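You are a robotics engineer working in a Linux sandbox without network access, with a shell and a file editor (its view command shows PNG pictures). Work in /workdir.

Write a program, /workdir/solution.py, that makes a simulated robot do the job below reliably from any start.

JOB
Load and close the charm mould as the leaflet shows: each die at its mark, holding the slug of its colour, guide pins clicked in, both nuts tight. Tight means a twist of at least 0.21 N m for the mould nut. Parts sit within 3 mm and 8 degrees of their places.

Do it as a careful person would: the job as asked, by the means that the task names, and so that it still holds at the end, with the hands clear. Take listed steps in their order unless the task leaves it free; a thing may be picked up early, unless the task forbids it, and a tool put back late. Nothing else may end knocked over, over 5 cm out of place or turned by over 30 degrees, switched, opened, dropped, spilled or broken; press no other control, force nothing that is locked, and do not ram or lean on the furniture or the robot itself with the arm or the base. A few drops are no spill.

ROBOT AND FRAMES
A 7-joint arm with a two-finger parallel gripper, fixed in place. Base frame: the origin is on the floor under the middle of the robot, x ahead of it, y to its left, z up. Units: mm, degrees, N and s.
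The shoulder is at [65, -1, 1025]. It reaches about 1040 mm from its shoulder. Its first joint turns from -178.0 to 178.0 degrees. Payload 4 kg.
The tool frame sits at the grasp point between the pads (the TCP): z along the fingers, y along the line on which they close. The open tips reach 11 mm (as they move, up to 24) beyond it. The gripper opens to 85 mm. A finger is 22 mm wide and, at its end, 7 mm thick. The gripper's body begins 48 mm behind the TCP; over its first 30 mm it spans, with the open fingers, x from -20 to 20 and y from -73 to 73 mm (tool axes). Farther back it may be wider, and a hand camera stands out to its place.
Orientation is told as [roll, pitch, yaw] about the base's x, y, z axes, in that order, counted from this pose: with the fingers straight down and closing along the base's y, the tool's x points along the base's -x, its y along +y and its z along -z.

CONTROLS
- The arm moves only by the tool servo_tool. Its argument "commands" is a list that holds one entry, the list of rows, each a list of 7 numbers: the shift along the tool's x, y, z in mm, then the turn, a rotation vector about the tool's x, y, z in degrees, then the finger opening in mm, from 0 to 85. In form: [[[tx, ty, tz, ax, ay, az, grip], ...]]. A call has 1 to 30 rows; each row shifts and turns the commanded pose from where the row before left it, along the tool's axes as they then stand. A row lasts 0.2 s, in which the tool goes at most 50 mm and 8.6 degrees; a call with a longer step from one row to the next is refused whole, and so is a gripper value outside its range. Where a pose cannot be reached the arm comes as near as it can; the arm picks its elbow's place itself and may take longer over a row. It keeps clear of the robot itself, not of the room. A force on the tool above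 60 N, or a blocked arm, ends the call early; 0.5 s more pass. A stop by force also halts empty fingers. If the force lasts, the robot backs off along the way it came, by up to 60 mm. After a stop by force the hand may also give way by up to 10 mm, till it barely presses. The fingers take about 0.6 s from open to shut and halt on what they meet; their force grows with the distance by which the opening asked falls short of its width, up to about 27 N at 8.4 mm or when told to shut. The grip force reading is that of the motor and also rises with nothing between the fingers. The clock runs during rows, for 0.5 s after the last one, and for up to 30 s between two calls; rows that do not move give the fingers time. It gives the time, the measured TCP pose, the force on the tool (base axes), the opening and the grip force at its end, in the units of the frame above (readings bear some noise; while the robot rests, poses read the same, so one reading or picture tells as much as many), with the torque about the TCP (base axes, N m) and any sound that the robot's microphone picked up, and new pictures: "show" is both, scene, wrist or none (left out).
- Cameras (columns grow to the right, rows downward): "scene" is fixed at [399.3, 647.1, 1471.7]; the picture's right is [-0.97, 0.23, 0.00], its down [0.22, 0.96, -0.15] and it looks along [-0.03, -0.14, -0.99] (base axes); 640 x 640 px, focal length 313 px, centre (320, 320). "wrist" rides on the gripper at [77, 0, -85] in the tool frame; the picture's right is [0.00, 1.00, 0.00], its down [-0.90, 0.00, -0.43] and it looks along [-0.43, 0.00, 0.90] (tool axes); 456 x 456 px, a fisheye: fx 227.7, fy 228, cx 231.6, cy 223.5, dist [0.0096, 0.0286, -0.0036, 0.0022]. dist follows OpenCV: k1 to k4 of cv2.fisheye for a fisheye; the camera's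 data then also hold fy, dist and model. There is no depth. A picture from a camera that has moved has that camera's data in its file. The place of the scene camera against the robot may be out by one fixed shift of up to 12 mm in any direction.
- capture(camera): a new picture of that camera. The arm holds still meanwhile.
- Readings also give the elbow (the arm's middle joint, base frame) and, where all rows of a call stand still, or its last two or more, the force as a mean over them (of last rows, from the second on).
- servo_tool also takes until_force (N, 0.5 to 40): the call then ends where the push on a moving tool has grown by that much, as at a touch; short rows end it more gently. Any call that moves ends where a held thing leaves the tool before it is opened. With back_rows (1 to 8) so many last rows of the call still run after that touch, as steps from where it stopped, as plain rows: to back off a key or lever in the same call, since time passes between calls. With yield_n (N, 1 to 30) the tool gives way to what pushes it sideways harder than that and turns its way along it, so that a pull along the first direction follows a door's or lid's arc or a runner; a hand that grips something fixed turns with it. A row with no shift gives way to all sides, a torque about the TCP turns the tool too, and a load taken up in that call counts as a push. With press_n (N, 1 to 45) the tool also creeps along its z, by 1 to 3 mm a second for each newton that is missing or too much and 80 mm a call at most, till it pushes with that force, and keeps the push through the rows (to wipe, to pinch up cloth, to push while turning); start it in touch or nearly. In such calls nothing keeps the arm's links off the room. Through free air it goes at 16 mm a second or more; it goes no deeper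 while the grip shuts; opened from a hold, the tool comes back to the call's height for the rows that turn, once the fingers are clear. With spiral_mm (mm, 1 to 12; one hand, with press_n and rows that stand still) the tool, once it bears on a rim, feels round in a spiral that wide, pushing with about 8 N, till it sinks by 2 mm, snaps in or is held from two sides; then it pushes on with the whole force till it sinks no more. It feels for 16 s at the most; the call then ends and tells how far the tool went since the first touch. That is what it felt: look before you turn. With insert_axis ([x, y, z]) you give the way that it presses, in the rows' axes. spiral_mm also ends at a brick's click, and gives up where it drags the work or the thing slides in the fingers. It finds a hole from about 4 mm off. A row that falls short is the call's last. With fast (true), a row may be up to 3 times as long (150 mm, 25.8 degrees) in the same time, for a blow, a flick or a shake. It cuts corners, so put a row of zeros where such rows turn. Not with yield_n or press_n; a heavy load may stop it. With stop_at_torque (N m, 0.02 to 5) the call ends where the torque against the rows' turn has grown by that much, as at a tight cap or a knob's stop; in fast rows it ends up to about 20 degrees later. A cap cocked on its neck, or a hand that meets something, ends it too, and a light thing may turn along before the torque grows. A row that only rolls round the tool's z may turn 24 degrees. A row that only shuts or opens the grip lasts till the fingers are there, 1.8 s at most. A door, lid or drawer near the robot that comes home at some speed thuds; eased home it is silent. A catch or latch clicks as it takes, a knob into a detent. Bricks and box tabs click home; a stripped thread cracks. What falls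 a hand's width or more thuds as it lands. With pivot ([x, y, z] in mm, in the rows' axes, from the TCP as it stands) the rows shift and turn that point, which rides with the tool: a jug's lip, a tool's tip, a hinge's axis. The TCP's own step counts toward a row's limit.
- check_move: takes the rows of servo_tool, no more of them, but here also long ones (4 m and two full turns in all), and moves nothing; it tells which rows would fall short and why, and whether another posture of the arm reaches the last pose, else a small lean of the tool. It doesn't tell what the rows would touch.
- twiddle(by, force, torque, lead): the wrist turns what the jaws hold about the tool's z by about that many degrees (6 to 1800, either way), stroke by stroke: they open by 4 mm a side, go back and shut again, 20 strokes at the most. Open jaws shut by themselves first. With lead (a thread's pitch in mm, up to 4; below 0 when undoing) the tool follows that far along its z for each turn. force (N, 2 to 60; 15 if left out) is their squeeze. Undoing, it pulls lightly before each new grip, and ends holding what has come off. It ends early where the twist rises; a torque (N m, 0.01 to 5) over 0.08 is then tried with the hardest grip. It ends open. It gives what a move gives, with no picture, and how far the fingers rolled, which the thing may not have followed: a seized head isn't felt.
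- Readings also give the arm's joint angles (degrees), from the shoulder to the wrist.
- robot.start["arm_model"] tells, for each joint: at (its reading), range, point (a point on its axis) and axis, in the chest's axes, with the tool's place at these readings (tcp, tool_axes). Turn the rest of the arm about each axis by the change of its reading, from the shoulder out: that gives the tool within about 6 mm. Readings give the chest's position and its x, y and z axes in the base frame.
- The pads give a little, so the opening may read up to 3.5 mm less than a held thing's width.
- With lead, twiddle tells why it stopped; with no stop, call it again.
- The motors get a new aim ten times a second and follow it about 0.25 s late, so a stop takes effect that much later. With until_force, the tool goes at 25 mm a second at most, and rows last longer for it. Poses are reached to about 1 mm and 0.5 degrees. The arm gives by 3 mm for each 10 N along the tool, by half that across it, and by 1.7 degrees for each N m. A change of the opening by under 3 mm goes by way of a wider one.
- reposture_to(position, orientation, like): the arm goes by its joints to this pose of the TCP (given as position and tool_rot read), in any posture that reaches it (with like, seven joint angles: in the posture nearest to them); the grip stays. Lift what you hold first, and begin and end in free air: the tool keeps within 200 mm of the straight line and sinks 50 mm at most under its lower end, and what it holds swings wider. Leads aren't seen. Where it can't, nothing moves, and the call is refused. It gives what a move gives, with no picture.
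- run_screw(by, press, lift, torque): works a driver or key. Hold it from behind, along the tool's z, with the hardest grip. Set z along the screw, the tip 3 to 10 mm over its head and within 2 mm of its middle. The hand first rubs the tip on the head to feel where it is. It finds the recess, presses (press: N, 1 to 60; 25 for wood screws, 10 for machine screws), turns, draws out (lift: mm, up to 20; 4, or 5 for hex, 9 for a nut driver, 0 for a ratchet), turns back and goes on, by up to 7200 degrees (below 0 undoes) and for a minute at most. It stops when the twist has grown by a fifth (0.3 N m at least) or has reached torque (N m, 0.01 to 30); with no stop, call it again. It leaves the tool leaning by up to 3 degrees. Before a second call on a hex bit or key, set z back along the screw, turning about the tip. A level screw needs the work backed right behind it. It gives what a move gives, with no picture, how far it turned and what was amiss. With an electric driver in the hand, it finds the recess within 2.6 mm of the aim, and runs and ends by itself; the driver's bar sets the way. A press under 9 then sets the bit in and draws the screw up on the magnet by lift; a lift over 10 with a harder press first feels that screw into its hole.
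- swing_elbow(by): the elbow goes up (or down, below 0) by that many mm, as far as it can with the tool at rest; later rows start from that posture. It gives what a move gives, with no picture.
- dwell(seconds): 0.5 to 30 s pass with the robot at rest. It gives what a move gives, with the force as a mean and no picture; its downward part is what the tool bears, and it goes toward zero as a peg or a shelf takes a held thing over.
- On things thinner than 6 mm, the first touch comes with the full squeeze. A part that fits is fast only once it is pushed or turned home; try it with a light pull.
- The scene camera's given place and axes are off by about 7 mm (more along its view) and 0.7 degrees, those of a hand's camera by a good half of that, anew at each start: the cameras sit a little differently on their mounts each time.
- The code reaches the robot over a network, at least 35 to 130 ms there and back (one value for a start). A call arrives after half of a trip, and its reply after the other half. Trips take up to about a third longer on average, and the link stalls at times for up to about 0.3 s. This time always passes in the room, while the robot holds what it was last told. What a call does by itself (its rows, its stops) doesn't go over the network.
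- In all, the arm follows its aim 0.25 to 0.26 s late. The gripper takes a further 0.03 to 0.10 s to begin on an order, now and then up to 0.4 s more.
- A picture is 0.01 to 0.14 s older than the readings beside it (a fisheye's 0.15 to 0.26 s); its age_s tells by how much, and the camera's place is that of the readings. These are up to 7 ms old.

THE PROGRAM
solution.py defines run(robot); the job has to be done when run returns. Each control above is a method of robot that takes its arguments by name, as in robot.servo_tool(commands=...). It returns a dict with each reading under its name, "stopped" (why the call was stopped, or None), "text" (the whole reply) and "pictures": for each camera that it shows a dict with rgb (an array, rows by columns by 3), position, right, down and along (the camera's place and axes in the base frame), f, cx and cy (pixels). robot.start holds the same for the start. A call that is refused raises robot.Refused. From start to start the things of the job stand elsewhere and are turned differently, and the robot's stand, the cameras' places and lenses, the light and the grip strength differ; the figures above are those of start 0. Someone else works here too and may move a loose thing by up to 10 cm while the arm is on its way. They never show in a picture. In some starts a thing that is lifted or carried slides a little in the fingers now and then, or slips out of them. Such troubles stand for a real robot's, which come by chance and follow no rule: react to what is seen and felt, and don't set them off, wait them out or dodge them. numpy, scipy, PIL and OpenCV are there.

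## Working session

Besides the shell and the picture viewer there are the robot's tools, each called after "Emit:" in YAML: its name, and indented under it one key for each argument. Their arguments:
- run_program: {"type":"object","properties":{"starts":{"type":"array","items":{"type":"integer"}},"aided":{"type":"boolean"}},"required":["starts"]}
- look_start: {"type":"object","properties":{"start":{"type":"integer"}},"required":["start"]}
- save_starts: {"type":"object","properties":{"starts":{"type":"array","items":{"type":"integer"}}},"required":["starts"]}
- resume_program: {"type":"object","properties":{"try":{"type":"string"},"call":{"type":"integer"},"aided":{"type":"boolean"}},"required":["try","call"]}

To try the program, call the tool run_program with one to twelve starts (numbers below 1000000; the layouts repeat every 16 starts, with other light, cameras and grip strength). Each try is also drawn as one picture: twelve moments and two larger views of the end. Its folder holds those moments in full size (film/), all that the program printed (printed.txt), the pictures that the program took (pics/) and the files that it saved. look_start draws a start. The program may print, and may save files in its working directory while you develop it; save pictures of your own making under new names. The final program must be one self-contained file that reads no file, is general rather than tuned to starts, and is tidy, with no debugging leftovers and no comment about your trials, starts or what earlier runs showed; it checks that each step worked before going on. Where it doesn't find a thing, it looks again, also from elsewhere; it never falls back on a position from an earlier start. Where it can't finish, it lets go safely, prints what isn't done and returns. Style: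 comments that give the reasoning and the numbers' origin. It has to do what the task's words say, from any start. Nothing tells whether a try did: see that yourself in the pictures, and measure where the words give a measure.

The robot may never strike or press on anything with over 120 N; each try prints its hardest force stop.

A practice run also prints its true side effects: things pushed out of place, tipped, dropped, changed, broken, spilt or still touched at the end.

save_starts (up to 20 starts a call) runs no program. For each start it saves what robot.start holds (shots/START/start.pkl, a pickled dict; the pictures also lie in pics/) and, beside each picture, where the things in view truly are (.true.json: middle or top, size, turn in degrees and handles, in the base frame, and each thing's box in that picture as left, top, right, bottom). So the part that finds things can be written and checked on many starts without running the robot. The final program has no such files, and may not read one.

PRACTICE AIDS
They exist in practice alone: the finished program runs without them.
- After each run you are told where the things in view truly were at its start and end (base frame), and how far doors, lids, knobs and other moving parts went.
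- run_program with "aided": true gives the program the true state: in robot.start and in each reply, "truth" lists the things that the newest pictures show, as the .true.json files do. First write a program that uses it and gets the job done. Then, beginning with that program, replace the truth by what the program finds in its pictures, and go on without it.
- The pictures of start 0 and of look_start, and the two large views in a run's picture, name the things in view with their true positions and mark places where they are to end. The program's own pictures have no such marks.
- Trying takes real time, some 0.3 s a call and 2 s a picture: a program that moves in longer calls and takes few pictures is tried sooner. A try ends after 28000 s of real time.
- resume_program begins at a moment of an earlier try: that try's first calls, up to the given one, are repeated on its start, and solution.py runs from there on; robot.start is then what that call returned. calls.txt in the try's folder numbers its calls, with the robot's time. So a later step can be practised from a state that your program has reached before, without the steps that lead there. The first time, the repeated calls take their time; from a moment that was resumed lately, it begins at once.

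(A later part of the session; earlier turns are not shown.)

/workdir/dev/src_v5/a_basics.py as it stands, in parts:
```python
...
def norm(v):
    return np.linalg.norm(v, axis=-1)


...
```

```bash
cd /workdir/dev; python3 dg.py 017_start118 633 650 T | cut -c1-200; python3 dg.py 017_start118 666 718 T | cut -c1-200
```

```text
 [633] 1261.7 9 [175.4,581.9,903.3] [0.0,-0.1,-139.0] F [-0.27,0.27,0.25] T [-0.01,-0.02,-0.01] w 37.6 PIC
 base 0.9 [-0.1 -0.59 -0.02] err[-0.5 0.7 0.5] tilt 0/0 yaw0.2
< reach_nut cpu 0.29 lean 0 225
 [634] 1265.5 15 [176.5,581.2,886.5] [0.0,0.0,-26.5] F [0.1,0.6,0.0] T [0.0,-0.01,0.0] w 37.6 
 [635] 1266.6 1 {uf6} [175.4,581.8,870.9] [0.0,-0.1,-26.6] F [-0.7,-1.2,-0.6] T [0.02,-0.01,-0.03] w 37.6 
 [636] 1267.6 1 [175.6,581.7,871.4] [0.0,0.0,-26.6] F [0.13,0.51,0.13] T [0.02,-0.01,-0.01] w 27.8 
 [637] 1269.8 18 {fast: False,sat0.22} [176.5,582.5,871.4] [0.2,0.2,-63.4] F [-0.4,0.2,-0.2] T [0.06,-0.04,-0.12] w 27.8 {STOP6 the torque grew by the} 
 [638] 1270.8 2 [176.7,582.6,871.4] [0.2,0.2,-67.5] F [-0.6,4.2,-0.4] T [0.03,-0.04,0.28] w 27.8 
 [639] 1271.8 2 [176.9,582.5,871.4] [0.1,0.3,-70.1] F [-0.9,2.6,-0.1] T [0.11,-0.13,0.32] w 27.8 
 [640] 1272.8 2 [177.5,582.5,871.5] [0.1,0.1,-72.5] F [1.3,2.7,0.1] T [0.03,0.0,0.23] w 27.8 
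 [641] 1273.8 2 [178.1,582.0,871.4] [0.1,0.3,-75.2] F [2.0,1.9,0.7] T [0.08,-0.12,0.08] w 27.8 
 [642] 1274.7 2 [179.1,581.8,871.3] [0.1,0.1,-80.4] F [3.6,1.3,0.3] T [0.0,0.07,0.04] w 27.8 
 [643] 1275.7 2 [180.1,581.3,871.3] [0.2,-0.1,-85.3] F [4.3,1.4,0.5] T [0.1,-0.15,0.28] w 27.8 
 [644] 1276.7 2 [180.1,581.2,871.4] [0.3,0.2,-87.6] F [4.6,3.0,-0.8] T [0.02,-0.18,0.39] w 27.8 
 [645] 1278.1 1 [180.1,581.2,871.4] [0.3,0.2,-87.6] F [0.38,0.17,0.01] T [0.0,0.01,0.01] w 37.5 
 [646] 1278.9 1 {fast: False} [176.8,581.7,886.4] [0.0,-0.1,-88.1] F [0.3,-0.6,-0.2] T [0.01,-0.04,0.0] w 37.5 
 [647] 1279.7 1 [176.8,581.2,900.5] [0.0,-0.1,-88.1] F [0.2,-0.6,0.6] T [0.01,0.01,0.02] w 37.5 
< screw cpu 0.42 135>62
 [648] 1282.1 9 [386.2,656.4,904.1] [0.1,21.9,-116.1] F [0.28,0.11,0.02] T [0.0,-0.03,0.0] w 37.5 PIC
< reach_nut SETBACK the base is not where it was
< screw SETBACK the base is not where it was
 [649] 1284.0 1 [386.4,656.9,906.7] [0.1,21.9,-116.1] F [-0.2,0.3,-0.8] T [-0.03,0.05,-0.01] w 37.5 
< free_hand cpu 0.01 
 [666] 1349.6 4 [181.8,579.1,904.3] [0.0,-0.1,-109.4] F [-0.15,0.21,0.08] T [-0.02,0.02,-0.03] w 37.4 PIC
 base 0.85 [-0.31 0.08 -0. ] err[-0.2 0.6 0.5] tilt 0/0 yaw-0.5
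< reach_nut cpu 0.87 lean 0 225
 [667] 1353.3 15 [181.6,578.5,886.5] [0.1,0.0,3.4] F [0.8,0.2,-0.3] T [0.0,-0.01,0.01] w 37.4 
 [668] 1354.5 1 {uf6} [181.3,578.3,872.5] [0.0,0.0,3.4] F [0.5,-0.5,0.1] T [0.04,0.01,-0.01] w 37.4 
 [669] 1355.5 1 [181.7,579.0,872.4] [0.2,0.0,3.4] F [0.08,0.73,0.16] T [0.03,-0.02,0.03] w 27.4 
 [670] 1356.3 18 {fast: False,sat0.22} [181.8,579.0,872.3] [0.2,0.0,2.9] F [-0.6,-0.4,0.5] T [0.04,0.02,-0.14] w 27.4 {STOP2 the torque grew by the} 
 [671] 1357.3 2 [180.8,579.3,872.4] [0.0,-0.1,-1.3] F [1.0,-1.4,0.7] T [0.0,-0.02,0.3] w 28.1 
 [672] 1358.5 2 [180.3,579.4,872.4] [0.0,-0.2,-3.6] F [1.5,-1.0,-0.2] T [-0.17,-0.02,0.2] w 28.1 
 [673] 1359.5 2 [179.9,579.4,872.0] [-0.2,-0.2,-6.1] F [0.7,-3.4,0.5] T [-0.06,0.02,0.25] w 28.1 
 [674] 1360.4 2 [180.1,579.4,872.0] [-0.3,0.0,-8.6] F [1.1,-3.6,-0.1] T [0.06,-0.02,0.19] w 28.1 
 [675] 1361.4 2 [180.1,579.3,871.9] [-0.1,-0.2,-11.7] F [-0.1,-2.9,1.1] T [-0.02,0.03,0.09] w 27.4 
 [676] 1362.4 2 [180.5,579.2,872.2] [-0.3,-0.2,-16.8] F [1.2,-3.7,1.9] T [-0.06,0.01,0.01] w 27.4 
 [677] 1363.4 2 [179.7,579.4,872.2] [-0.2,0.0,-21.9] F [0.2,-1.2,0.0] T [0.02,-0.01,-0.1] w 26.1 
 [678] 1364.4 2 [179.6,579.4,872.3] [-0.2,0.1,-26.2] F [-1.3,-0.1,-0.1] T [0.01,0.04,0.19] w 25.8 
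 [679] 1365.3 2 [179.9,579.4,872.2] [-0.2,0.2,-28.3] F [-2.2,-0.8,0.6] T [0.05,0.04,0.35] w 25.8 
 [680] 1366.3 2 [180.1,579.2,872.2] [-0.2,0.3,-31.1] F [-2.3,-0.1,0.3] T [0.02,0.22,0.34] w 25.8 
 [681] 1367.3 2 [180.1,579.2,872.2] [-0.2,0.1,-33.4] F [0.1,0.2,-0.2] T [0.06,-0.03,0.46] w 25.8 
 [682] 1368.3 1 [181.0,579.6,872.3] [-0.1,0.1,-34.3] F [-0.4,-0.21,-0.04] T [-0.05,-0.02,-0.01] w 37.2 
 [683] 1369.2 1 {fast: False} [180.7,580.2,885.5] [-0.1,0.1,-34.3] F [0.0,0.1,0.0] T [-0.01,0.0,0.02] w 37.2 
 [684] 1370.0 1 [180.7,579.2,900.2] [-0.2,0.1,-34.3] F [-0.2,0.0,1.2] T [0.03,0.02,-0.03] w 37.2 
< screw cpu 0.99 135>38
 [685] 1378.8 13 [401.8,622.9,906.2] [-0.1,12.0,-118.6] F [0.24,0.19,-0.32] T [0.02,0.0,-0.01] w 37.2 PIC
 base 0.92 [-0. -0.04 0. ] err[-0.2 0.5 0.5] tilt 0/0 yaw-0.5
< reach_nut cpu 5.83 lean 12 135
 [686] 1381.6 10 [403.1,620.9,888.5] [0.0,12.2,-51.2] F [0.3,-1.0,0.2] T [0.04,0.0,0.02] w 37.2 
 [687] 1382.9 1 {uf6} [402.9,621.4,874.1] [0.0,12.2,-51.3] F [-0.5,1.1,-0.1] T [-0.02,-0.02,0.0] w 37.2 
 [688] 1384.0 1 [402.2,620.6,874.9] [-0.1,12.2,-51.2] F [-1.03,-1.02,0.5] T [-0.01,0.05,0.03] w 27.1 
 [689] 1386.1 18 {fast: False,sat0.22} [403.0,621.1,875.0] [-0.1,12.0,-75.6] F [-0.8,-0.9,-0.4] T [0.0,-0.04,-0.03] w 27.1 {STOP4 the torque grew by the} 
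 [690] 1387.1 2 [403.1,621.1,875.0] [-0.1,12.1,-80.3] F [-0.6,-0.7,2.7] T [-0.06,0.02,0.2] w 27.1 
 [691] 1388.0 2 [403.2,620.8,875.0] [0.0,12.2,-82.6] F [1.1,0.6,2.9] T [-0.01,0.05,0.17] w 27.1 
 [692] 1389.0 2 [403.3,620.7,875.0] [0.0,12.4,-85.1] F [0.4,-0.3,2.1] T [-0.01,0.01,0.23] w 27.1 
 [693] 1390.0 2 [403.4,620.8,874.9] [-0.1,12.2,-87.6] F [0.4,0.4,3.5] T [0.01,-0.03,0.26] w 27.1 
 [694] 1391.0 2 [403.4,620.8,874.9] [-0.1,12.3,-89.9] F [-0.3,-0.1,1.9] T [0.01,0.03,0.24] w 27.1 
 [695] 1392.0 2 [403.5,620.7,874.9] [-0.2,12.3,-92.8] F [1.8,0.0,2.2] T [0.04,0.0,0.28] w 27.1 
 [696] 1392.9 2 [403.5,620.7,874.9] [-0.2,12.4,-95.0] F [1.0,0.7,2.8] T [0.01,-0.03,0.25] w 27.1 
 [697] 1393.9 2 [403.6,620.6,874.7] [-0.2,12.3,-97.4] F [2.0,0.7,2.9] T [0.04,0.0,0.27] w 27.1 
 [698] 1394.9 2 [403.8,620.0,874.7] [-0.1,12.0,-100.2] F [2.0,0.3,2.0] T [0.03,0.0,0.23] w 27.1 
 [699] 1395.9 2 [403.9,620.1,874.7] [-0.1,12.0,-102.6] F [1.5,-0.4,2.6] T [-0.01,0.0,0.31] w 27.1 
 [700] 1396.9 2 [403.9,620.0,874.7] [-0.1,12.1,-104.8] F [1.9,-0.6,3.9] T [0.0,0.04,0.28] w 27.1 
 [701] 1397.9 2 [404.0,620.0,874.7] [-0.1,12.1,-107.6] F [0.5,-0.2,2.3] T [0.08,-0.02,0.33] w 27.1 
 [702] 1398.9 2 [404.1,619.9,874.7] [-0.1,12.2,-110.2] F [2.6,-0.4,3.3] T [-0.01,0.1,0.34] w 27.1 
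 [703] 1399.8 2 [404.1,619.9,874.7] [-0.1,12.2,-112.4] F [1.6,0.1,1.9] T [0.02,0.01,0.35] w 27.1 
 [704] 1400.8 2 [404.1,619.9,874.7] [-0.1,12.3,-114.8] F [1.8,-0.8,2.5] T [0.04,0.09,0.32] w 27.1 
 [705] 1401.8 2 [404.2,619.8,874.6] [-0.1,12.3,-117.4] F [1.8,-2.3,3.3] T [-0.01,0.02,0.37] w 27.1 
 [706] 1403.2 1 [404.2,619.6,874.4] [-0.1,12.3,-117.4] F [0.14,0.21,0.33] T [-0.01,0.0,-0.03] w 37.1 
 [707] 1404.0 1 {fast: False} [403.0,620.0,887.6] [-0.2,11.9,-117.9] F [-0.9,1.1,-0.1] T [-0.02,-0.02,-0.02] w 37.1 
 [708] 1404.8 1 [403.2,620.1,901.4] [-0.2,11.8,-117.9] F [0.1,-0.5,-0.1] T [0.05,-0.03,-0.01] w 37.1 
< screw cpu 6.02 135>67
 [709] 1407.2 9 [178.9,577.5,904.5] [0.1,-0.2,-109.3] F [-0.41,-0.25,-0.38] T [-0.03,0.0,-0.01] w 37.1 PIC
 base 0.76 [ 0.52 -0.64 -0. ] err[ 0.3 -0.1 0.5] tilt 0/0 yaw0.1
< reach_nut cpu 0.28 lean 0 225
 [710] 1411.0 15 [179.5,579.4,886.5] [-0.2,0.1,3.4] F [-0.3,1.2,0.2] T [0.01,0.0,0.0] w 37.1 
 [711] 1412.1 1 {uf6} [179.6,579.6,872.5] [-0.2,0.1,3.3] F [0.4,0.4,-0.4] T [-0.02,-0.03,0.01] w 37.1 
 [712] 1413.1 1 [179.5,579.2,873.4] [-0.3,0.1,3.3] F [0.12,-0.33,0.05] T [-0.01,-0.01,0.02] w 27.4 
 [713] 1414.0 18 {fast: False,sat0.22} [179.4,579.2,873.3] [-0.2,0.0,2.7] F [0.2,0.0,0.3] T [0.01,-0.04,-0.06] w 27.4 {STOP2 the torque grew by the} 
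 [714] 1415.0 2 [180.5,579.4,873.4] [-0.3,0.2,-1.5] F [-1.9,-1.7,2.3] T [-0.04,0.03,0.42] w 27.4 
 [715] 1415.9 1 [180.8,579.7,872.7] [0.0,-0.1,-2.4] F [-0.46,-0.4,0.46] T [0.02,0.01,0.01] w 37.5 
 [716] 1416.7 1 {fast: False} [181.2,580.0,885.7] [0.0,-0.1,-2.4] F [0.2,0.1,-0.1] T [0.0,0.01,-0.01] w 37.5 
 [717] 1417.5 1 [180.5,580.1,899.6] [0.0,-0.1,-2.4] F [0.2,0.4,0.4] T [-0.01,-0.01,0.0] w 37.5 
< screw cpu 0.35 135>6
 [718] 1421.4 16 [181.1,579.8,903.9] [0.1,-0.3,-109.1] F [0.16,-0.01,0.22] T [0.0,0.02,0.03] w 37.5 PIC
 base 0.83 [-0.28 0.41 -0. ] err[0.1 0.3 0.5] tilt 0/0 yaw0.1
< reach_nut cpu 0.31 lean 0 225
```

```bash
cd /workdir/dev; cat > w24.py <<'E'
import re,glob,sys,numpy as np
for f in sorted(glob.glob('/workdir/runs/01[3-9]_*/dbg.txt')):
    L=open(f).read().split('\n'); cur=None; out=[]
    for l in L:
        if l.startswith('> screw'): cur=dict(t=[],fz=[],w=[],deg=l.split()[3],yaw=[],fl=[])
        m=re.match(r"\s+\[(\d+)\] \S+ servo 2\s+\[.*?\] \[(.*?)\] F \[(.*?)\] T \[(.*?)\] w (\S+)",l)
        if m and cur is not None and float(m[5])<30 and float(m[5])>22:
            F=list(map(float,m[3].split(','))); cur['t'].append(float(m[4].split(',')[2])); cur['fz'].append(F[2]); cur['fl'].append(np.hypot(*F[:2])); cur['w'].append(float(m[5])); cur['call']=m[1]
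        if l.startswith('< screw') and cur:
            if cur['t']: out.append(cur)
            cur=None
        m=re.match(r"\s+base \S+ \[(.*?)\]",l)
        if out and 'mv' not in out[-1] and (m or 'base is not' in l) and (cur is None or not cur['t']):
            out[-1]['mv']=np.linalg.norm(np.array(m[1].split(),float)[:2]) if m else 99
    for c in out:
        if c.get('mv',0)>1.6 or 'all' in sys.argv: print(f.split('/')[3],c['call'],f"moved {c.get('mv',-1):.1f} fz {np.mean(c['fz']):.1f} fl {np.mean(c['fl']):.1f}",' '.join(f'{t*100:.0f}' for t in c['t']),'| w',c['w'][0],c['w'][-1])
    print('   ',f.split('/')[3],len(out),'strokes')
E
python3 w24.py | cut -c1-170
```

```text
    013_start48 0 strokes
    013_start50 0 strokes
    013_start53 0 strokes
    013_start54 0 strokes
    013_start56 0 strokes
    013_start62 0 strokes
    014_start64 0 strokes
    014_start66 0 strokes
    014_start69 0 strokes
    014_start70 0 strokes
    014_start72 0 strokes
    014_start78 0 strokes
015_start81 506 moved 2.2 fz 0.5 fl 1.2 31 18 18 18 18 6 4 1 -2 32 46 | w 27.5 26.5
    015_start81 4 strokes
    015_start82 3 strokes
    015_start86 0 strokes
    015_start89 0 strokes
    015_start91 0 strokes
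    015_start94 0 strokes
    016_start100 4 strokes
    016_start103 0 strokes
    016_start106 0 strokes
    016_start108 0 strokes
    016_start109 3 strokes
    016_start99 0 strokes
    017_start111 3 strokes
017_start115 633 moved 1.6 fz 0.5 fl 3.2 27 22 26 21 15 12 9 5 -3 19 45 | w 27.5 26.5
    017_start115 4 strokes
017_start118 644 moved 99.0 fz 0.0 fl 3.8 28 32 23 8 4 28 39 | w 27.8 27.8
    017_start118 4 strokes
    017_start119 3 strokes
    017_start122 3 strokes
017_start124 531 moved 99.0 fz 0.7 fl 3.1 18 23 25 18 26 23 3 23 20 13 35 47 | w 26.7 27.2
    017_start124 5 strokes
```

```bash
cd /workdir/dev; python3 w24.py all | grep -v strokes | cut -c1-170; for s in 014_start64 014_start66 014_start69 014_start70 014_start72 014_start78 013_start48 013_start50 013_start53 013_start56; do grep "^  base\|^   base" /workdir/runs/$s/dbg.txt | tail -8 | awk '{printf "%s %s %s|", $3,$4,$5}'; echo; done
```

```text
015_start81 467 moved 0.2 fz 5.2 fl 1.3 28 | w 27.8 27.8
015_start81 486 moved 1.2 fz 0.5 fl 3.9 19 25 20 18 19 28 22 23 20 24 | w 25.9 25.9
015_start81 506 moved 2.2 fz 0.5 fl 1.2 31 18 18 18 18 6 4 1 -2 32 46 | w 27.5 26.5
015_start81 519 moved 0.9 fz -0.3 fl 2.7 26 25 28 36 | w 26.2 26.2
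015_start82 664 moved 0.7 fz 1.9 fl 3.7 23 29 32 42 | w 26.1 26.0
015_start82 687 moved 0.9 fz 2.6 fl 3.8 19 21 23 22 23 23 23 28 20 24 28 29 33 36 | w 25.9 25.9
015_start82 697 moved 0.5 fz 1.8 fl 3.5 43 | w 26.7 26.7
016_start100 643 moved 0.4 fz -0.0 fl 2.2 22 24 24 30 23 20 9 1 -10 14 32 32 34 41 | w 27.6 26.3
016_start100 681 moved 0.4 fz 2.3 fl 1.7 17 21 21 24 22 22 27 23 15 22 21 27 25 26 16 16 12 12 0 -14 27 30 35 33 31 30 29 17 23 48 | w 27.8 25.9
016_start100 696 moved 0.8 fz -1.8 fl 1.5 21 13 11 2 -10 13 54 | w 27.6 26.5
016_start100 707 moved 1.2 fz 0.0 fl 3.6 33 41 | w 25.9 25.9
016_start109 456 moved 1.3 fz -3.4 fl 2.9 35 27 35 | w 27.1 27.4
016_start109 488 moved 1.3 fz 1.0 fl 3.6 25 27 28 26 26 29 29 26 32 32 29 28 31 23 20 22 19 6 2 -15 22 34 33 38 | w 27.3 26.1
016_start109 502 moved 0.7 fz 0.2 fl 3.4 20 11 -3 -8 -3 44 | w 28.0 26.0
017_start111 443 moved 1.2 fz 0.2 fl 1.6 12 19 15 2 -11 -12 20 23 29 32 35 32 44 | w 28.2 26.1
017_start111 474 moved 0.9 fz 1.0 fl 3.3 19 20 23 25 19 19 25 17 15 7 2 -9 11 23 27 33 31 34 28 33 30 34 42 | w 27.6 26.0
017_start111 483 moved 1.3 fz 1.2 fl 2.8 42 | w 26.6 26.6
017_start115 591 moved 1.0 fz -0.8 fl 2.3 24 24 13 17 10 4 0 -6 28 28 36 | w 27.6 25.7
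017_start115 614 moved 1.5 fz 0.5 fl 3.9 20 21 24 20 22 20 22 26 24 22 26 28 30 31 40 | w 25.9 25.9
017_start115 633 moved 1.6 fz 0.5 fl 3.2 27 22 26 21 15 12 9 5 -3 19 45 | w 27.5 26.5
017_start115 647 moved 1.5 fz 2.5 fl 1.2 15 6 3 -5 31 42 | w 28.1 26.0
017_start118 644 moved 99.0 fz 0.0 fl 3.8 28 32 23 8 4 28 39 | w 27.8 27.8
017_start118 681 moved 0.0 fz 0.4 fl 2.3 30 20 25 19 9 1 -10 19 35 34 46 | w 28.1 25.8
017_start118 705 moved 0.8 fz 2.7 fl 1.5 20 17 23 26 24 28 25 27 23 31 28 33 34 35 32 37 | w 27.1 27.1
017_start118 714 moved 0.5 fz 2.3 fl 2.5 42 | w 27.4 27.4
017_start119 569 moved 1.6 fz -4.7 fl 5.2 28 35 | w 26.4 26.4
017_start119 600 moved 1.0 fz -0.0 fl 3.1 23 21 21 17 26 18 22 25 28 25 27 29 25 18 18 14 11 6 -11 25 35 36 | w 27.5 26.1
017_start119 609 moved 0.7 fz 0.0 fl 5.3 37 | w 26.8 26.8
017_start122 494 moved 1.5 fz 1.7 fl 2.6 22 27 25 34 35 | w 25.9 25.9
017_start122 518 moved 1.2 fz 0.1 fl 2.9 19 16 13 20 23 19 22 33 25 25 28 29 28 30 35 37 | w 25.9 25.9
017_start122 527 moved 0.4 fz 0.4 fl 2.5 53 | w 26.3 26.3
017_start124 493 moved 1.1 fz 0.6 fl 1.5 24 30 28 23 27 26 15 17 13 -8 -9 29 33 37 | w 28.0 25.8
017_start124 511 moved 0.7 fz 2.8 fl 1.7 22 26 20 24 21 27 19 25 35 | w 26.0 26.0
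017_start124 531 moved 99.0 fz 0.7 fl 3.1 18 23 25 18 26 23 3 23 20 13 35 47 | w 26.7 27.2
017_start124 564 moved 0.3 fz -1.3 fl 2.0 18 15 18 3 -3 -12 40 | w 27.8 26.1
017_start124 576 moved 1.2 fz -0.0 fl 3.3 32 33 33 38 | w 26.0 26.0
[ 0.08 -0.23|[-0.02 0.26 0.03]|[ 0.05 -0.36|[ 0.03 0.11|err[-0.5 -0.5 0.5]|err[-0.5 -0.4 0.6]|err[-0.7 -0.5 0.6]|err[-0.6 -0.3 0.6]|
err[-0.5 -0. 0.2]|[0.6 0.68 0.01]|err[-0.1 -0.5 0.3]|[0.4 0.84 0.01]|err[0. 0.1 0.3]|[0.8 0.51 0.01]|err[-0. 0.2 0.3]|[0.04 0.43 0.01]|
[0.38 0.13 0.|[0.18 0.52 0.01]|[-0.94 -0.44 0.01]|err[-0.3 1.3 0.1]|[ 0.34 -0.26|[ 0.03 -0.48|[-0.05 -0.75 0.|[-0.09 0.52 0.01]|
[-0.26 -0.35 0.02]|[ 0.04 0.08|[ 0.42 0.54|[ 0.69 -0.59|err[ 0.5 -0.3|err[0.5 0. 0.3]|err[0.2 0. 0.4]|err[ 0.3 -0.2|
[ 1.45 -0.79|[0.06 0.12 0.|[-0.63 -0.02 -0.01]|[0.8 0.68 0.|[-0.09 0.05 0.|[-0.01 -0.61 -0.01]|[-0.14 0.39 -0.01]|[ 0.19 -0.13|
[ 0.22 -0.03|[ 0.42 -0.15|[-0.48 -0.15 0.01]|[0.01 0.13 0.02]|err[-0.1 0.7 -0.1]|err[ 0.3 0.5|err[ 0. 0.6|err[ 0.1 0.7|
err[-0.6 -0.4 -1.6]|
err[-0.3 -0.8 -0.3]|
err[ 0. -0.3|
err[ 0.4 0.2|
```

```bash
cd /workdir/dev; python3 dg.py 017_start118 114 160 | cut -c1-190; python3 dg.py 017_start118 257 268 | cut -c1-190
```

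```text
 [114] 239.7 10 [425.7,378.1,866.5] [-0.2,12.1,-173.4] F [0.33,-0.24,-0.22] w 31.2 PIC
 hover green slug 0.76 moved [0.17 0.59 0. ] err[-0.1 0.7 0.9] tilt 0/0
 [115] 241.0 3 [425.0,380.1,837.9] [-0.2,12.1,-172.9] F [-0.3,0.0,0.1] w 31.2 
 [116] 242.0 2 [425.0,380.0,837.7] [-0.2,12.1,-172.9] F [-0.4,0.0,0.5] w 31.2 
 [117] 243.4 2 {uf5} [424.4,380.0,821.4] [-0.2,12.1,-172.9] F [-0.3,0.1,0.2] w 31.2 
 [118] 244.4 1 [424.4,380.1,821.4] [-0.2,12.1,-172.9] F [0.22,0.2,0.04] w 20.2 
 [119] 245.6 3 [425.5,381.4,846.7] [-0.2,12.2,-172.9] F [0.3,0.5,0.6] w 20.2 
< fetch cpu 1.91 lean 12
 [120] 246.5 1 [425.4,380.6,851.9] [-0.2,12.1,-172.9] F [-0.3,-0.2,-0.3] w 20.2 
 [121] 249.1 10 [358.0,632.0,867.6] [0.1,12.4,-169.2] F [-0.31,0.4,-0.03] w 20.2 PIC
 grip green slug [ 0. 0. -0.01] [-0. 0. 0.] err[ 0.6 -0.3 2.1] tilt 0/0
 base 0.84 [-0.51 0.66 -0.01] err[-0.6 0.4 0.3] tilt 0/0 yaw-0.5
 [122] 250.2 2 [357.7,632.5,854.5] [0.1,12.4,-169.2] F [0.5,-0.2,-0.7] w 20.2 
 [123] 251.5 3 {uf3.5} [358.6,631.3,849.2] [0.1,12.4,-169.2] F [0.1,-0.2,0.2] w 20.2 {STOP3 f} 
 [124] 252.7 3 {press_n: 5} [358.7,631.5,849.1] [0.1,12.4,-169.2] F [-0.56,-0.98,3.36] w 20.2 
 [125] 253.7 2 [357.5,631.4,849.1] [0.1,12.5,-169.2] F [0.9,-0.4,1.8] w 20.2 
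 [126] 254.9 4 {uf3} [357.5,631.4,849.1] [0.1,12.4,-169.2] F [0.5,0.5,1.4] w 20.2 {STOP3 f} 
 [127] 255.9 2 [358.7,630.5,851.5] [0.1,12.3,-169.2] F [-1.3,0.9,-0.3] w 20.2 
 [128] 257.7 4 {uf3} [358.6,630.6,849.2] [0.1,12.4,-169.2] F [0.1,0.8,0.8] w 20.2 {STOP4 f} 
 [129] 258.7 2 [357.9,631.7,851.9] [0.2,12.4,-169.2] F [-0.1,0.1,0.4] w 20.2 
 [130] 260.3 4 {uf3} [357.8,631.9,849.3] [0.2,12.4,-169.2] F [0.2,0.5,0.5] w 20.2 {STOP4 f} 
 [131] 261.4 2 [360.0,630.9,850.4] [0.2,12.4,-169.2] F [-1.1,-0.6,-0.3] w 20.2 
 [132] 262.8 4 {uf3} [360.0,630.8,849.2] [0.2,12.4,-169.2] F [-0.7,0.2,0.5] w 20.2 {STOP4 f} 
 [133] 264.6 2 [356.6,633.3,852.3] [0.2,12.5,-169.2] F [0.9,-0.8,-0.4] w 20.2 
 [134] 265.9 4 {uf3} [357.0,634.3,849.2] [0.2,12.4,-169.2] F [0.6,-1.3,1.9] w 20.2 
 [135] 267.7 2 [359.4,633.3,852.0] [0.1,12.3,-169.2] F [-0.8,0.7,-0.2] w 20.2 
 [136] 269.1 4 {uf3} [359.6,633.0,849.1] [0.1,12.4,-169.2] F [0.0,0.4,2.2] w 20.2 
 [137] 270.1 2 [359.1,633.3,852.4] [0.2,12.4,-169.2] F [0.0,-1.1,-0.2] w 20.2 
 [138] 271.4 4 {uf3} [358.2,633.5,849.2] [0.1,12.4,-169.2] F [0.2,-0.3,2.0] w 20.2 
 [139] 272.4 2 [355.3,630.3,853.0] [0.0,12.6,-169.2] F [1.8,1.3,0.7] w 20.2 
 [140] 273.8 4 {uf3} [356.6,630.7,850.6] [-0.2,12.8,-169.3] F [3.6,2.4,3.2] w 20.2 
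 [141] 274.8 2 [356.5,629.3,852.4] [0.1,12.4,-169.2] F [0.8,0.8,0.3] w 20.2 
 [142] 276.7 4 {uf3} [358.2,629.2,849.1] [0.1,12.4,-169.2] F [1.2,-0.5,1.3] w 20.2 {STOP4 f} 
 [143] 277.7 2 [355.5,630.7,852.6] [0.3,12.7,-169.3] F [3.4,-0.3,-0.4] w 20.2 
 [144] 279.2 4 {uf3} [355.0,631.1,852.8] [0.2,12.6,-169.2] F [2.6,0.4,0.3] w 20.2 {STOP4 f} 
 [145] 281.0 2 [359.8,629.1,851.9] [0.0,12.3,-169.2] F [-1.1,0.9,0.2] w 20.2 
 [146] 282.6 4 {uf3} [359.8,629.6,849.1] [0.1,12.4,-169.2] F [-0.2,1.5,1.8] w 20.2 {STOP4 f} 
 [147] 283.6 2 [356.9,634.3,851.1] [0.2,12.5,-169.3] F [1.5,-1.0,1.2] w 20.2 
 [148] 285.0 4 {uf3} [356.4,634.6,849.1] [0.1,12.5,-169.2] F [3.3,0.3,2.7] w 20.2 
 [149] 286.0 2 [359.3,632.8,852.5] [0.1,12.3,-169.2] F [-0.2,-0.1,0.5] w 20.2 
 [150] 287.6 4 {uf3} [359.4,632.0,849.3] [0.1,12.3,-169.2] F [-1.8,1.8,0.2] w 20.2 {STOP4 f} 
 [151] 289.3 2 [357.6,634.3,850.4] [0.3,12.5,-169.2] F [1.0,-1.5,0.8] w 20.2 
 [152] 290.8 4 {uf3} [356.8,634.4,849.2] [0.2,12.4,-169.2] F [0.9,-0.5,1.5] w 20.2 {STOP4 f} 
< dab cpu 0.13 
 [153] 291.9 2 {uf3.5} [356.7,634.3,849.2] [0.2,12.4,-169.2] F [0.6,-1.1,0.9] w 20.2 {STOP2 f} 
 [154] 292.9 2 {uf8} [356.6,635.4,849.2] [0.0,12.4,-169.2] F [-0.5,-1.9,7.2] w 20.2 
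< lower cpu 0.15 short 3.1
 [155] 294.1 3 [357.0,634.9,856.5] [0.1,12.4,-169.2] F [-0.1,-1.0,-0.4] w 20.2 
 [156] 295.0 1 [357.3,634.4,864.3] [0.1,12.4,-169.2] F [-0.5,0.4,0.0] w 20.2 
 [157] 296.1 3 [354.6,632.9,871.7] [0.1,12.4,-169.2] F [0.01,-0.06,0.0] w 20.2 PIC
 grip green slug [-0.01 0.01 -0.01] [-0. 0. -0.] err[0.2 0.6 2.2] tilt 0/0
 base 0.8 [-0.29 0.96 -0.01] err[0.1 0.4 0.3] tilt 0/0 yaw0.2
 [158] 297.6 3 [353.7,634.2,860.9] [0.1,12.4,-168.7] F [0.19,0.27,-0.47] w 20.2 PIC
 base 0.8 [-0.14 -0.7 -0.01] err[-0.1 -0.3 0.3] tilt 0/0 yaw0.3
 [159] 298.7 2 [354.0,633.8,854.1] [0.0,12.5,-168.8] F [0.0,0.2,3.5] w 20.2 
 [160] 299.7 2 [354.7,635.1,854.1] [0.0,12.3,-168.7] F [-0.8,0.0,2.4] w 20.2 
 [257] 460.6 11 [424.3,379.8,865.6] [0.0,12.2,-113.5] F [0.14,0.2,0.35] w 31.5 PIC
 hover green slug 0.76 moved [0.13 0.18 0. ] err[0.5 0.4 0.9] tilt 0/0
 [258] 461.9 3 [423.3,380.6,837.7] [0.0,12.2,-113.5] F [-1.2,1.0,1.2] w 31.5 
 [259] 463.4 2 {uf5} [423.5,380.0,821.5] [0.0,12.2,-113.5] F [0.0,0.0,0.8] w 31.5 
 [260] 464.3 1 [423.5,380.0,821.6] [0.0,12.2,-113.5] F [-0.16,0.19,0.0] w 20.5 
 [261] 465.5 3 [424.6,380.1,846.3] [0.0,12.2,-113.5] F [0.1,1.4,-0.1] w 20.5 
< fetch cpu 1.94 lean 12
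 [262] 466.4 1 [424.4,379.4,853.0] [0.0,12.2,-113.5] F [-0.5,0.3,0.1] w 20.5 
 [263] 469.0 10 [353.1,636.7,867.2] [0.4,12.2,-108.2] F [0.21,0.14,-0.16] w 20.5 PIC
 grip green slug [0.02 0.01 0. ] [-0. 0. -0.] err[0.1 0.2 0.5] tilt 0/0
 base 0.83 [0.1 0. 0.04] err[0.4 0.6 0.4] tilt 0/0 yaw-0.3
 [264] 470.1 2 [353.0,636.6,853.4] [0.4,12.2,-108.2] F [-0.7,0.2,-0.4] w 20.5 
 [265] 471.1 2 [354.6,635.3,853.3] [0.4,12.2,-108.2] F [0.3,0.1,-0.2] w 20.5 
 [266] 472.7 3 {uf3.5} [356.0,635.2,847.8] [0.4,12.2,-108.2] F [0.5,-1.2,0.1] w 20.5 {STOP3 f} 
< lower cpu 0.01 short 1.4
 [267] 473.7 1 [355.9,635.2,847.7] [0.4,12.2,-108.2] F [-0.03,-0.13,0.1] w 27.1 
 [268] 475.2 5 [356.6,634.6,887.1] [0.4,12.2,-108.2] F [0.37,-0.12,0.18] w 27.1 PIC
 base 0.85 [-0.43 0.13 0.02] err[-0. 0.7 0.4] tilt 0/0 yaw-0.2
< confirm cpu 0.08 off 1.2 1.8 0.3
```

```bash
cd /workdir/dev; for s in 115 119 122; do python3 dg.py 017_start$s | grep -v "^ reach_nut\|^END" | cut -c1-150; done
```

```text
 fetch red die @24 lean 0 short 0.8 off 0.5 1.6 0.9
 fetch yellow die @39 lean 0 short 0.9 off 0.5 2.2 0.8
 fetch blue die @51 lean 0 short 0.6 off 0.8 1.1 0.7
 fetch green die @62 lean 0 short 0.5 off 0.5 1.7 1.3
 fetch red slug @76 lean 0 short 0.4 off 0.6 0.1 0.2
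 fetch yellow slug @89 lean 0 short 0.4 off 0.5 0.4 0.4
 fetch blue slug @101 lean 0
 INJECT slug 0.5 
 stock [361.34 511.38 841.46] 0 @109 15
 fetch blue slug @127 SETBACK the blue slug had to be set aside first 
 stock [399.16 429.14 829.28] 1 @139 15
 fetch blue slug @157 SETBACK the blue slug had to be set aside first 
 stock [398.51 429.1 832.34] 2 @171 15
 fetch blue slug @190 lean 0 short -0.1 off 1.2 0.7 0.2
 fetch green slug @204 lean 0 short 0.4 off 1.1 1.9 0.2
 fetch pin @217 lean 0 short 6.8 off 0.2 -0.5 0.1
 fetch pin @232 lean 12
 INJECT pin 0.4 
 stock [593.39 360.09 864.28] 0 @241 15
 fetch pin @260 lean 23 short 5.3 off 0.9 -1.1 1.1
 fetch plate @272 lean 0 short -0.2 off 0.1 -1.4 0.5
 fetch collar @285 lean 0 short -0.3 off 0.9 -0.2 0.2
 fetch collar @299 lean 0 short -0.5 off 0.8 0.1 0.3
 fetch nut @312 lean 0 short 3.4 short 3.2 short 3.2 
 stock [464.08 247.57 826.25] 0 @350 15
 fetch nut @365 lean 0 short 0.1 off 0.8 0.1 0.3
 fetch nut @444 lean 0 short -0.3 off 0.3 -0.4 0.1

 fetch red die @23 lean 10 short 0.7 off 0.2 0.8 0.5
 fetch yellow die @36 lean 11 short 0.1 off 0.5 2.2 0.6
 fetch blue die @53 lean 0 short 0.8 off 0.2 0.7 0.6
 fetch green die @66 lean 12 short 0.9 off 0.3 -0.1 0.8
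 fetch red slug @81 lean 12 short 0.5 off 0.6 1.7 0.1
 fetch yellow slug @94 lean 12 short 0.3 off 1.2 1.6 0.7
 fetch blue slug @107 lean 0 short 0.5 off 0.6 -0.5 0.3
 fetch green slug @120 lean 0 short 0.4 off 0.4 0.6 0.1
 fetch pin @134 lean 22
 INJECT pin 0.3 
 stock [551.47 392.58 865.35] 0 @143 15
 fetch pin @161 SETBACK the pin slipped out 
 stock [522.13 503.01 805.8 ] 1 @167 15
 fetch pin @186 SETBACK the pin had to be set aside first 
 stock [326.77 429.38 826.37] 2 @200 15
 fetch pin @220 lean 23 short 6.6 off 0.8 0.1 1.2
 fetch pin @238 lean 1 short 6.3 off 0.3 -0.6 0.5
 fetch plate @252 lean 12 short -0.2 off 0.9 -0.7 0.4
 fetch collar @266 lean 22 short 0.4 off 1.1 0.9 0.3
 fetch collar @281 lean 12 short 0.3 off 1.0 1.3 0.2
 fetch nut @297 lean 22 short 0.5 off 0.9 -1.2 0.1
 fetch nut @445 lean 0 short -0.3 off 0.7 -0.2 0.1

 fetch red die @23 lean 0 short 0.7 off 0.1 0.2 0.4
 fetch yellow die @39 lean 0 short 0.4 off 0.8 0.8 1.1
 fetch blue die @52 lean 0 short -0.1 off 0.6 0.4 0.9
 fetch green die @63 lean 11 short 0.1 off 0.4 -0.1 0.7
 fetch red slug @76 lean 0
 INJECT slug 0.3 
 stock [341.23 374.72 840.87] 0 @85 15
 fetch red slug @101 SETBACK the jaws did not close on the red slug 
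 stock [309.61 398.11 789.71] 1 @108 15
 fetch red slug @124 SETBACK the red slug had to be set aside first 
 stock [363.12 322.92 834.47] 2 @137 15
 fetch red slug @154 lean 0 short -0.0 off 0.1 0.8 0.1
 fetch yellow slug @165 lean 0 short -0.2 off 0.3 0.1 0.3
 fetch blue slug @177 lean 0 short 0.5 off 0.8 0.9 0.1
 fetch green slug @190 lean 0 short 0.4 off 0.6 1.3 0.2
 fetch pin @203 lean 1 short 6.0 off 0.3 -0.8 0.4
 fetch pin @218 lean 0 short 6.1 off 0.3 0.0 0.1
 fetch plate @233 lean 0
 INJECT plate 0.3 
 stock [443.11 374.7 842.82] 0 @241 15
 fetch plate @256 lean 8 short -0.3 off 1.1 -0.7 0.5
 fetch collar @270 lean 0 short -1.2 off 0.2 0.0 0.1
 fetch collar @283 lean 12 short -0.3 off 0.4 0.6 0.2
 fetch nut @296 lean 0 short 2.5 short 2.5 off 0.5 -0.1 0.3
 fetch nut @373 lean 0 short -0.5 off 0.6 -0.1 0.3
```

```bash
cd /workdir/dev; python3 dg.py 017_start115 126 139 | cut -c1-170;  python3 dg.py 017_start115 155 171 | cut -c1-170; python3 dg.py 017_start115 188 191 | cut -c1-170; python3 dg.py 017_start115 318 326 | cut -c1-170
```

```text
 [127] 311.3 8 [302.9,519.1,864.0] [0.2,15.0,-85.2] F [0.16,0.16,0.05] w 22.7 PIC
 hover blue slug 0.75 moved [-0.13 -0.27 -0. ] err[ 0.3 -0.7 -1.4] tilt 90/90
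 [128] 312.6 3 [303.7,519.9,831.8] [0.2,14.9,-85.7] F [0.7,0.2,0.1] w 22.7 
 [129] 314.4 2 {uf5} [302.8,519.3,807.7] [0.2,14.9,-85.7] F [0.7,-0.2,0.7] w 22.7 
 [130] 315.4 1 [302.8,519.3,807.7] [0.2,14.9,-85.7] F [-0.34,-0.06,0.13] w 15.4 
 [131] 316.6 3 [304.0,519.7,832.5] [0.2,14.9,-85.7] F [-0.4,0.8,0.5] w 15.4 
 [132] 317.4 1 [303.2,518.7,846.2] [0.2,14.8,-85.7] F [-1.1,0.4,-0.7] w 15.4 
 [133] 321.7 18 [386.9,436.2,847.3] [-0.1,15.4,149.9] F [0.22,-0.33,-0.05] w 15.4 PIC
 [134] 322.7 2 [386.5,435.3,831.9] [-0.3,15.2,149.8] F [0.1,0.7,0.4] w 15.4 
 [135] 324.5 6 {uf3.5} [386.6,435.7,816.3] [-0.3,15.3,149.8] F [-0.3,-0.2,-0.6] w 15.4 {STOP6 f} 
 [136] 325.5 1 [386.7,435.7,816.3] [-0.3,15.2,149.8] F [0.13,-0.04,0.6] w 21.9 
 [137] 327.1 5 [386.3,436.9,855.7] [-0.3,15.2,149.8] F [-0.31,-0.04,0.04] w 21.9 PIC
< put_down cpu 0.3 
< fetch SETBACK the blue slug had to be set aside first
 [138] 328.3 3 [385.9,436.8,904.5] [-0.4,15.2,149.8] F [-0.8,0.4,1.0] w 21.9 
< free_hand cpu 0.01 
 [155] 376.6 13 [140.2,569.1,918.3] [0.0,0.1,-120.3] F [-0.02,0.01,-0.09] w 6.0 PIC
< stock cpu 10.99 15
 base 0.79 err[ 0.1 -0.4 -0.3] tilt 0/0 yaw0.2
 board 0.69 -
 leaflet 0.82 -
 plate 0.79 err[-0.6 0.1 -0.9] tilt 0/0 yaw0.1
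 green slug 0.80 err[ 0. -0.6 -0.2] tilt 0/0
 nut 0.85 err[ 0.4 -0.2 -0.2] tilt 0/0
 nut 0.86 err[-0.2 0.2 -0.2] tilt 0/0
 collar 0.89 err[-0.1 -0.3 -0.7] tilt 0/0
 collar 0.84 err[ 0. -0.1 -0.7] tilt 0/0
 blue slug 0.81 err[-0.3 -0. -1.4] tilt 90/90
 pin 0.78 err[-0.5 0.2 -0.8] tilt 1/0
 pin 0.75 err[0.1 0.2 0.1] tilt 1/0
 [157] 390.0 11 [396.2,411.9,865.8] [-5.2,13.1,-121.4] F [0.35,-0.04,-0.24] w 32.1 PIC
 hover blue slug 0.79 moved [-0.63 0.06 0. ] err[-0.9 0.1 -1.4] tilt 90/90
 [158] 391.2 3 [395.3,413.0,843.3] [-5.2,13.2,-120.9] F [0.6,-0.6,-0.1] w 32.1 
 [159] 392.2 2 [396.5,412.9,844.6] [-5.2,13.2,-120.9] F [-0.8,-0.5,-0.2] w 32.1 
 [160] 394.1 2 {uf5} [396.2,412.8,818.5] [-5.2,13.2,-120.9] F [0.6,-0.3,-0.2] w 32.1 
 [161] 395.1 1 [396.0,412.9,818.6] [-5.2,13.1,-120.4] F [0.04,0.1,-0.07] w 20.7 
 [162] 396.2 3 [395.9,412.6,843.4] [-5.2,13.2,-120.4] F [-0.4,0.3,0.0] w 20.7 
 [163] 397.1 1 [395.6,412.4,850.2] [-5.2,13.2,-120.4] F [-0.5,0.4,-0.6] w 20.7 
 [164] 401.1 16 [388.2,435.1,854.6] [0.0,-52.4,-30.2] F [-0.1,-0.21,0.28] w 20.7 PIC
 [165] 402.1 2 [388.4,433.6,838.7] [0.0,-52.4,-30.2] F [-0.3,-0.7,0.0] w 20.7 
 [166] 403.1 2 [388.3,434.8,838.8] [0.0,-52.4,-30.2] F [-1.0,-0.4,-1.0] w 20.7 
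 [167] 404.9 6 {uf3.5} [388.6,434.8,821.6] [0.0,-52.4,-30.2] F [-0.1,-0.5,1.1] w 20.7 {STOP6 f} 
 [168] 405.9 1 [389.4,434.5,821.4] [0.0,-52.4,-30.2] F [0.34,-0.02,-0.1] w 27.6 
 [169] 407.5 5 [389.2,432.8,859.8] [0.0,-52.4,-30.2] F [0.18,-0.03,0.2] w 27.6 PIC
< put_down cpu 0.35 
< fetch SETBACK the blue slug had to be set aside first
 [170] 408.7 3 [389.6,433.5,914.7] [0.0,-52.3,-30.2] F [-0.8,0.4,-0.2] w 27.6 
< free_hand cpu 0.01 
 [188] 460.7 13 [139.1,566.5,920.9] [-0.3,0.3,-119.8] F [-0.29,0.24,-0.22] w 5.7 PIC
< stock cpu 11.79 15
 base 0.81 err[ 0.1 -0.5 -0.3] tilt 0/0 yaw0.2
 board 0.71 -
 leaflet 0.82 -
 plate 0.76 err[-0.4 0.2 -1.1] tilt 0/0 yaw0.1
 green slug 0.82 err[ 0.1 -0.5 -0.2] tilt 0/0
 nut 0.89 err[ 0.6 -0.5 -0.2] tilt 0/0
 nut 0.81 err[-0.2 -0.3 -0.2] tilt 0/0
 collar 0.90 err[ 0.1 -0.4 -0.7] tilt 0/0
 collar 0.86 err[ 0.1 -0.2 -0.7] tilt 0/0
 pin 0.84 err[ 0.1 -0.1 -0.9] tilt 1/0
 pin 0.81 err[ 0.1 -0.1 -0.5] tilt 0/0
 blue slug 0.95 err[-0.5 0.3 -0.2] tilt 0/180
 [190] 473.3 11 [392.3,430.1,863.4] [-0.3,0.0,-163.2] F [0.21,-0.2,-0.33] w 31.3 PIC
 hover blue slug 0.87 moved [-0.27 0.01 0. ] err[-0.7 0.3 -0.2] tilt 0/180
 [191] 474.6 3 [393.0,430.2,834.9] [-0.3,0.0,-163.2] F [-0.2,0.4,0.0] w 31.3 
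 [318] 734.6 3 [461.6,245.5,829.3] [-0.2,-0.3,-138.7] F [-0.6,0.3,0.2] w 26.5 
< fetch cpu 1.41 lean 0
 [319] 735.6 1 [461.4,247.0,844.5] [-0.1,-0.3,-138.6] F [0.0,-0.6,-0.4] w 26.5 
 [320] 739.7 17 [133.9,629.7,905.3] [0.2,-0.3,-135.9] F [-0.15,0.06,-0.31] w 25.4 PIC
 grip nut [ 0.31 -0.02 0.1 ] [ 0. -0. -0.] err[0.4 0.1 2.5] tilt 0/0
 base 0.79 [-0.42 -0.41 0.02] err[-0.1 -1. -0.3] tilt 0/0 yaw-0.2
 [321] 740.9 2 [134.1,630.2,891.1] [0.1,-0.2,-136.4] F [0.5,0.5,-0.9] w 25.4 
 [322] 741.8 2 [132.8,630.5,890.7] [0.2,-0.3,-136.4] F [0.4,-0.9,-0.7] w 25.4 
 [323] 743.3 4 {uf3.5} [133.3,629.5,882.4] [0.2,-0.2,-136.4] F [0.9,-0.3,-0.1] w 25.4 {STOP4 f} 
 [324] 744.5 2 {uf8} [133.3,629.5,882.4] [0.2,-0.2,-136.4] F [1.8,-0.2,0.2] w 25.4 {STOP2 f} 
< lower cpu 0.01 short 3.4
 [325] 745.9 4 [134.0,630.8,900.8] [0.1,-0.2,-136.4] F [-0.5,-0.3,-0.8] w 25.4 
 [326] 747.2 3 [134.4,630.8,904.3] [0.2,-0.3,-136.4] F [0.1,-0.15,-0.27] w 25.4 PIC
 grip nut [ 0.38 -0.01 0.12] [-0. -0. -0.] err[0.2 0.5 2.4] tilt 0/0
 base 0.86 [-0.46 0.44 0.01] err[-0.5 -0.5 -0.3] tilt 0/0 yaw-0.1
```

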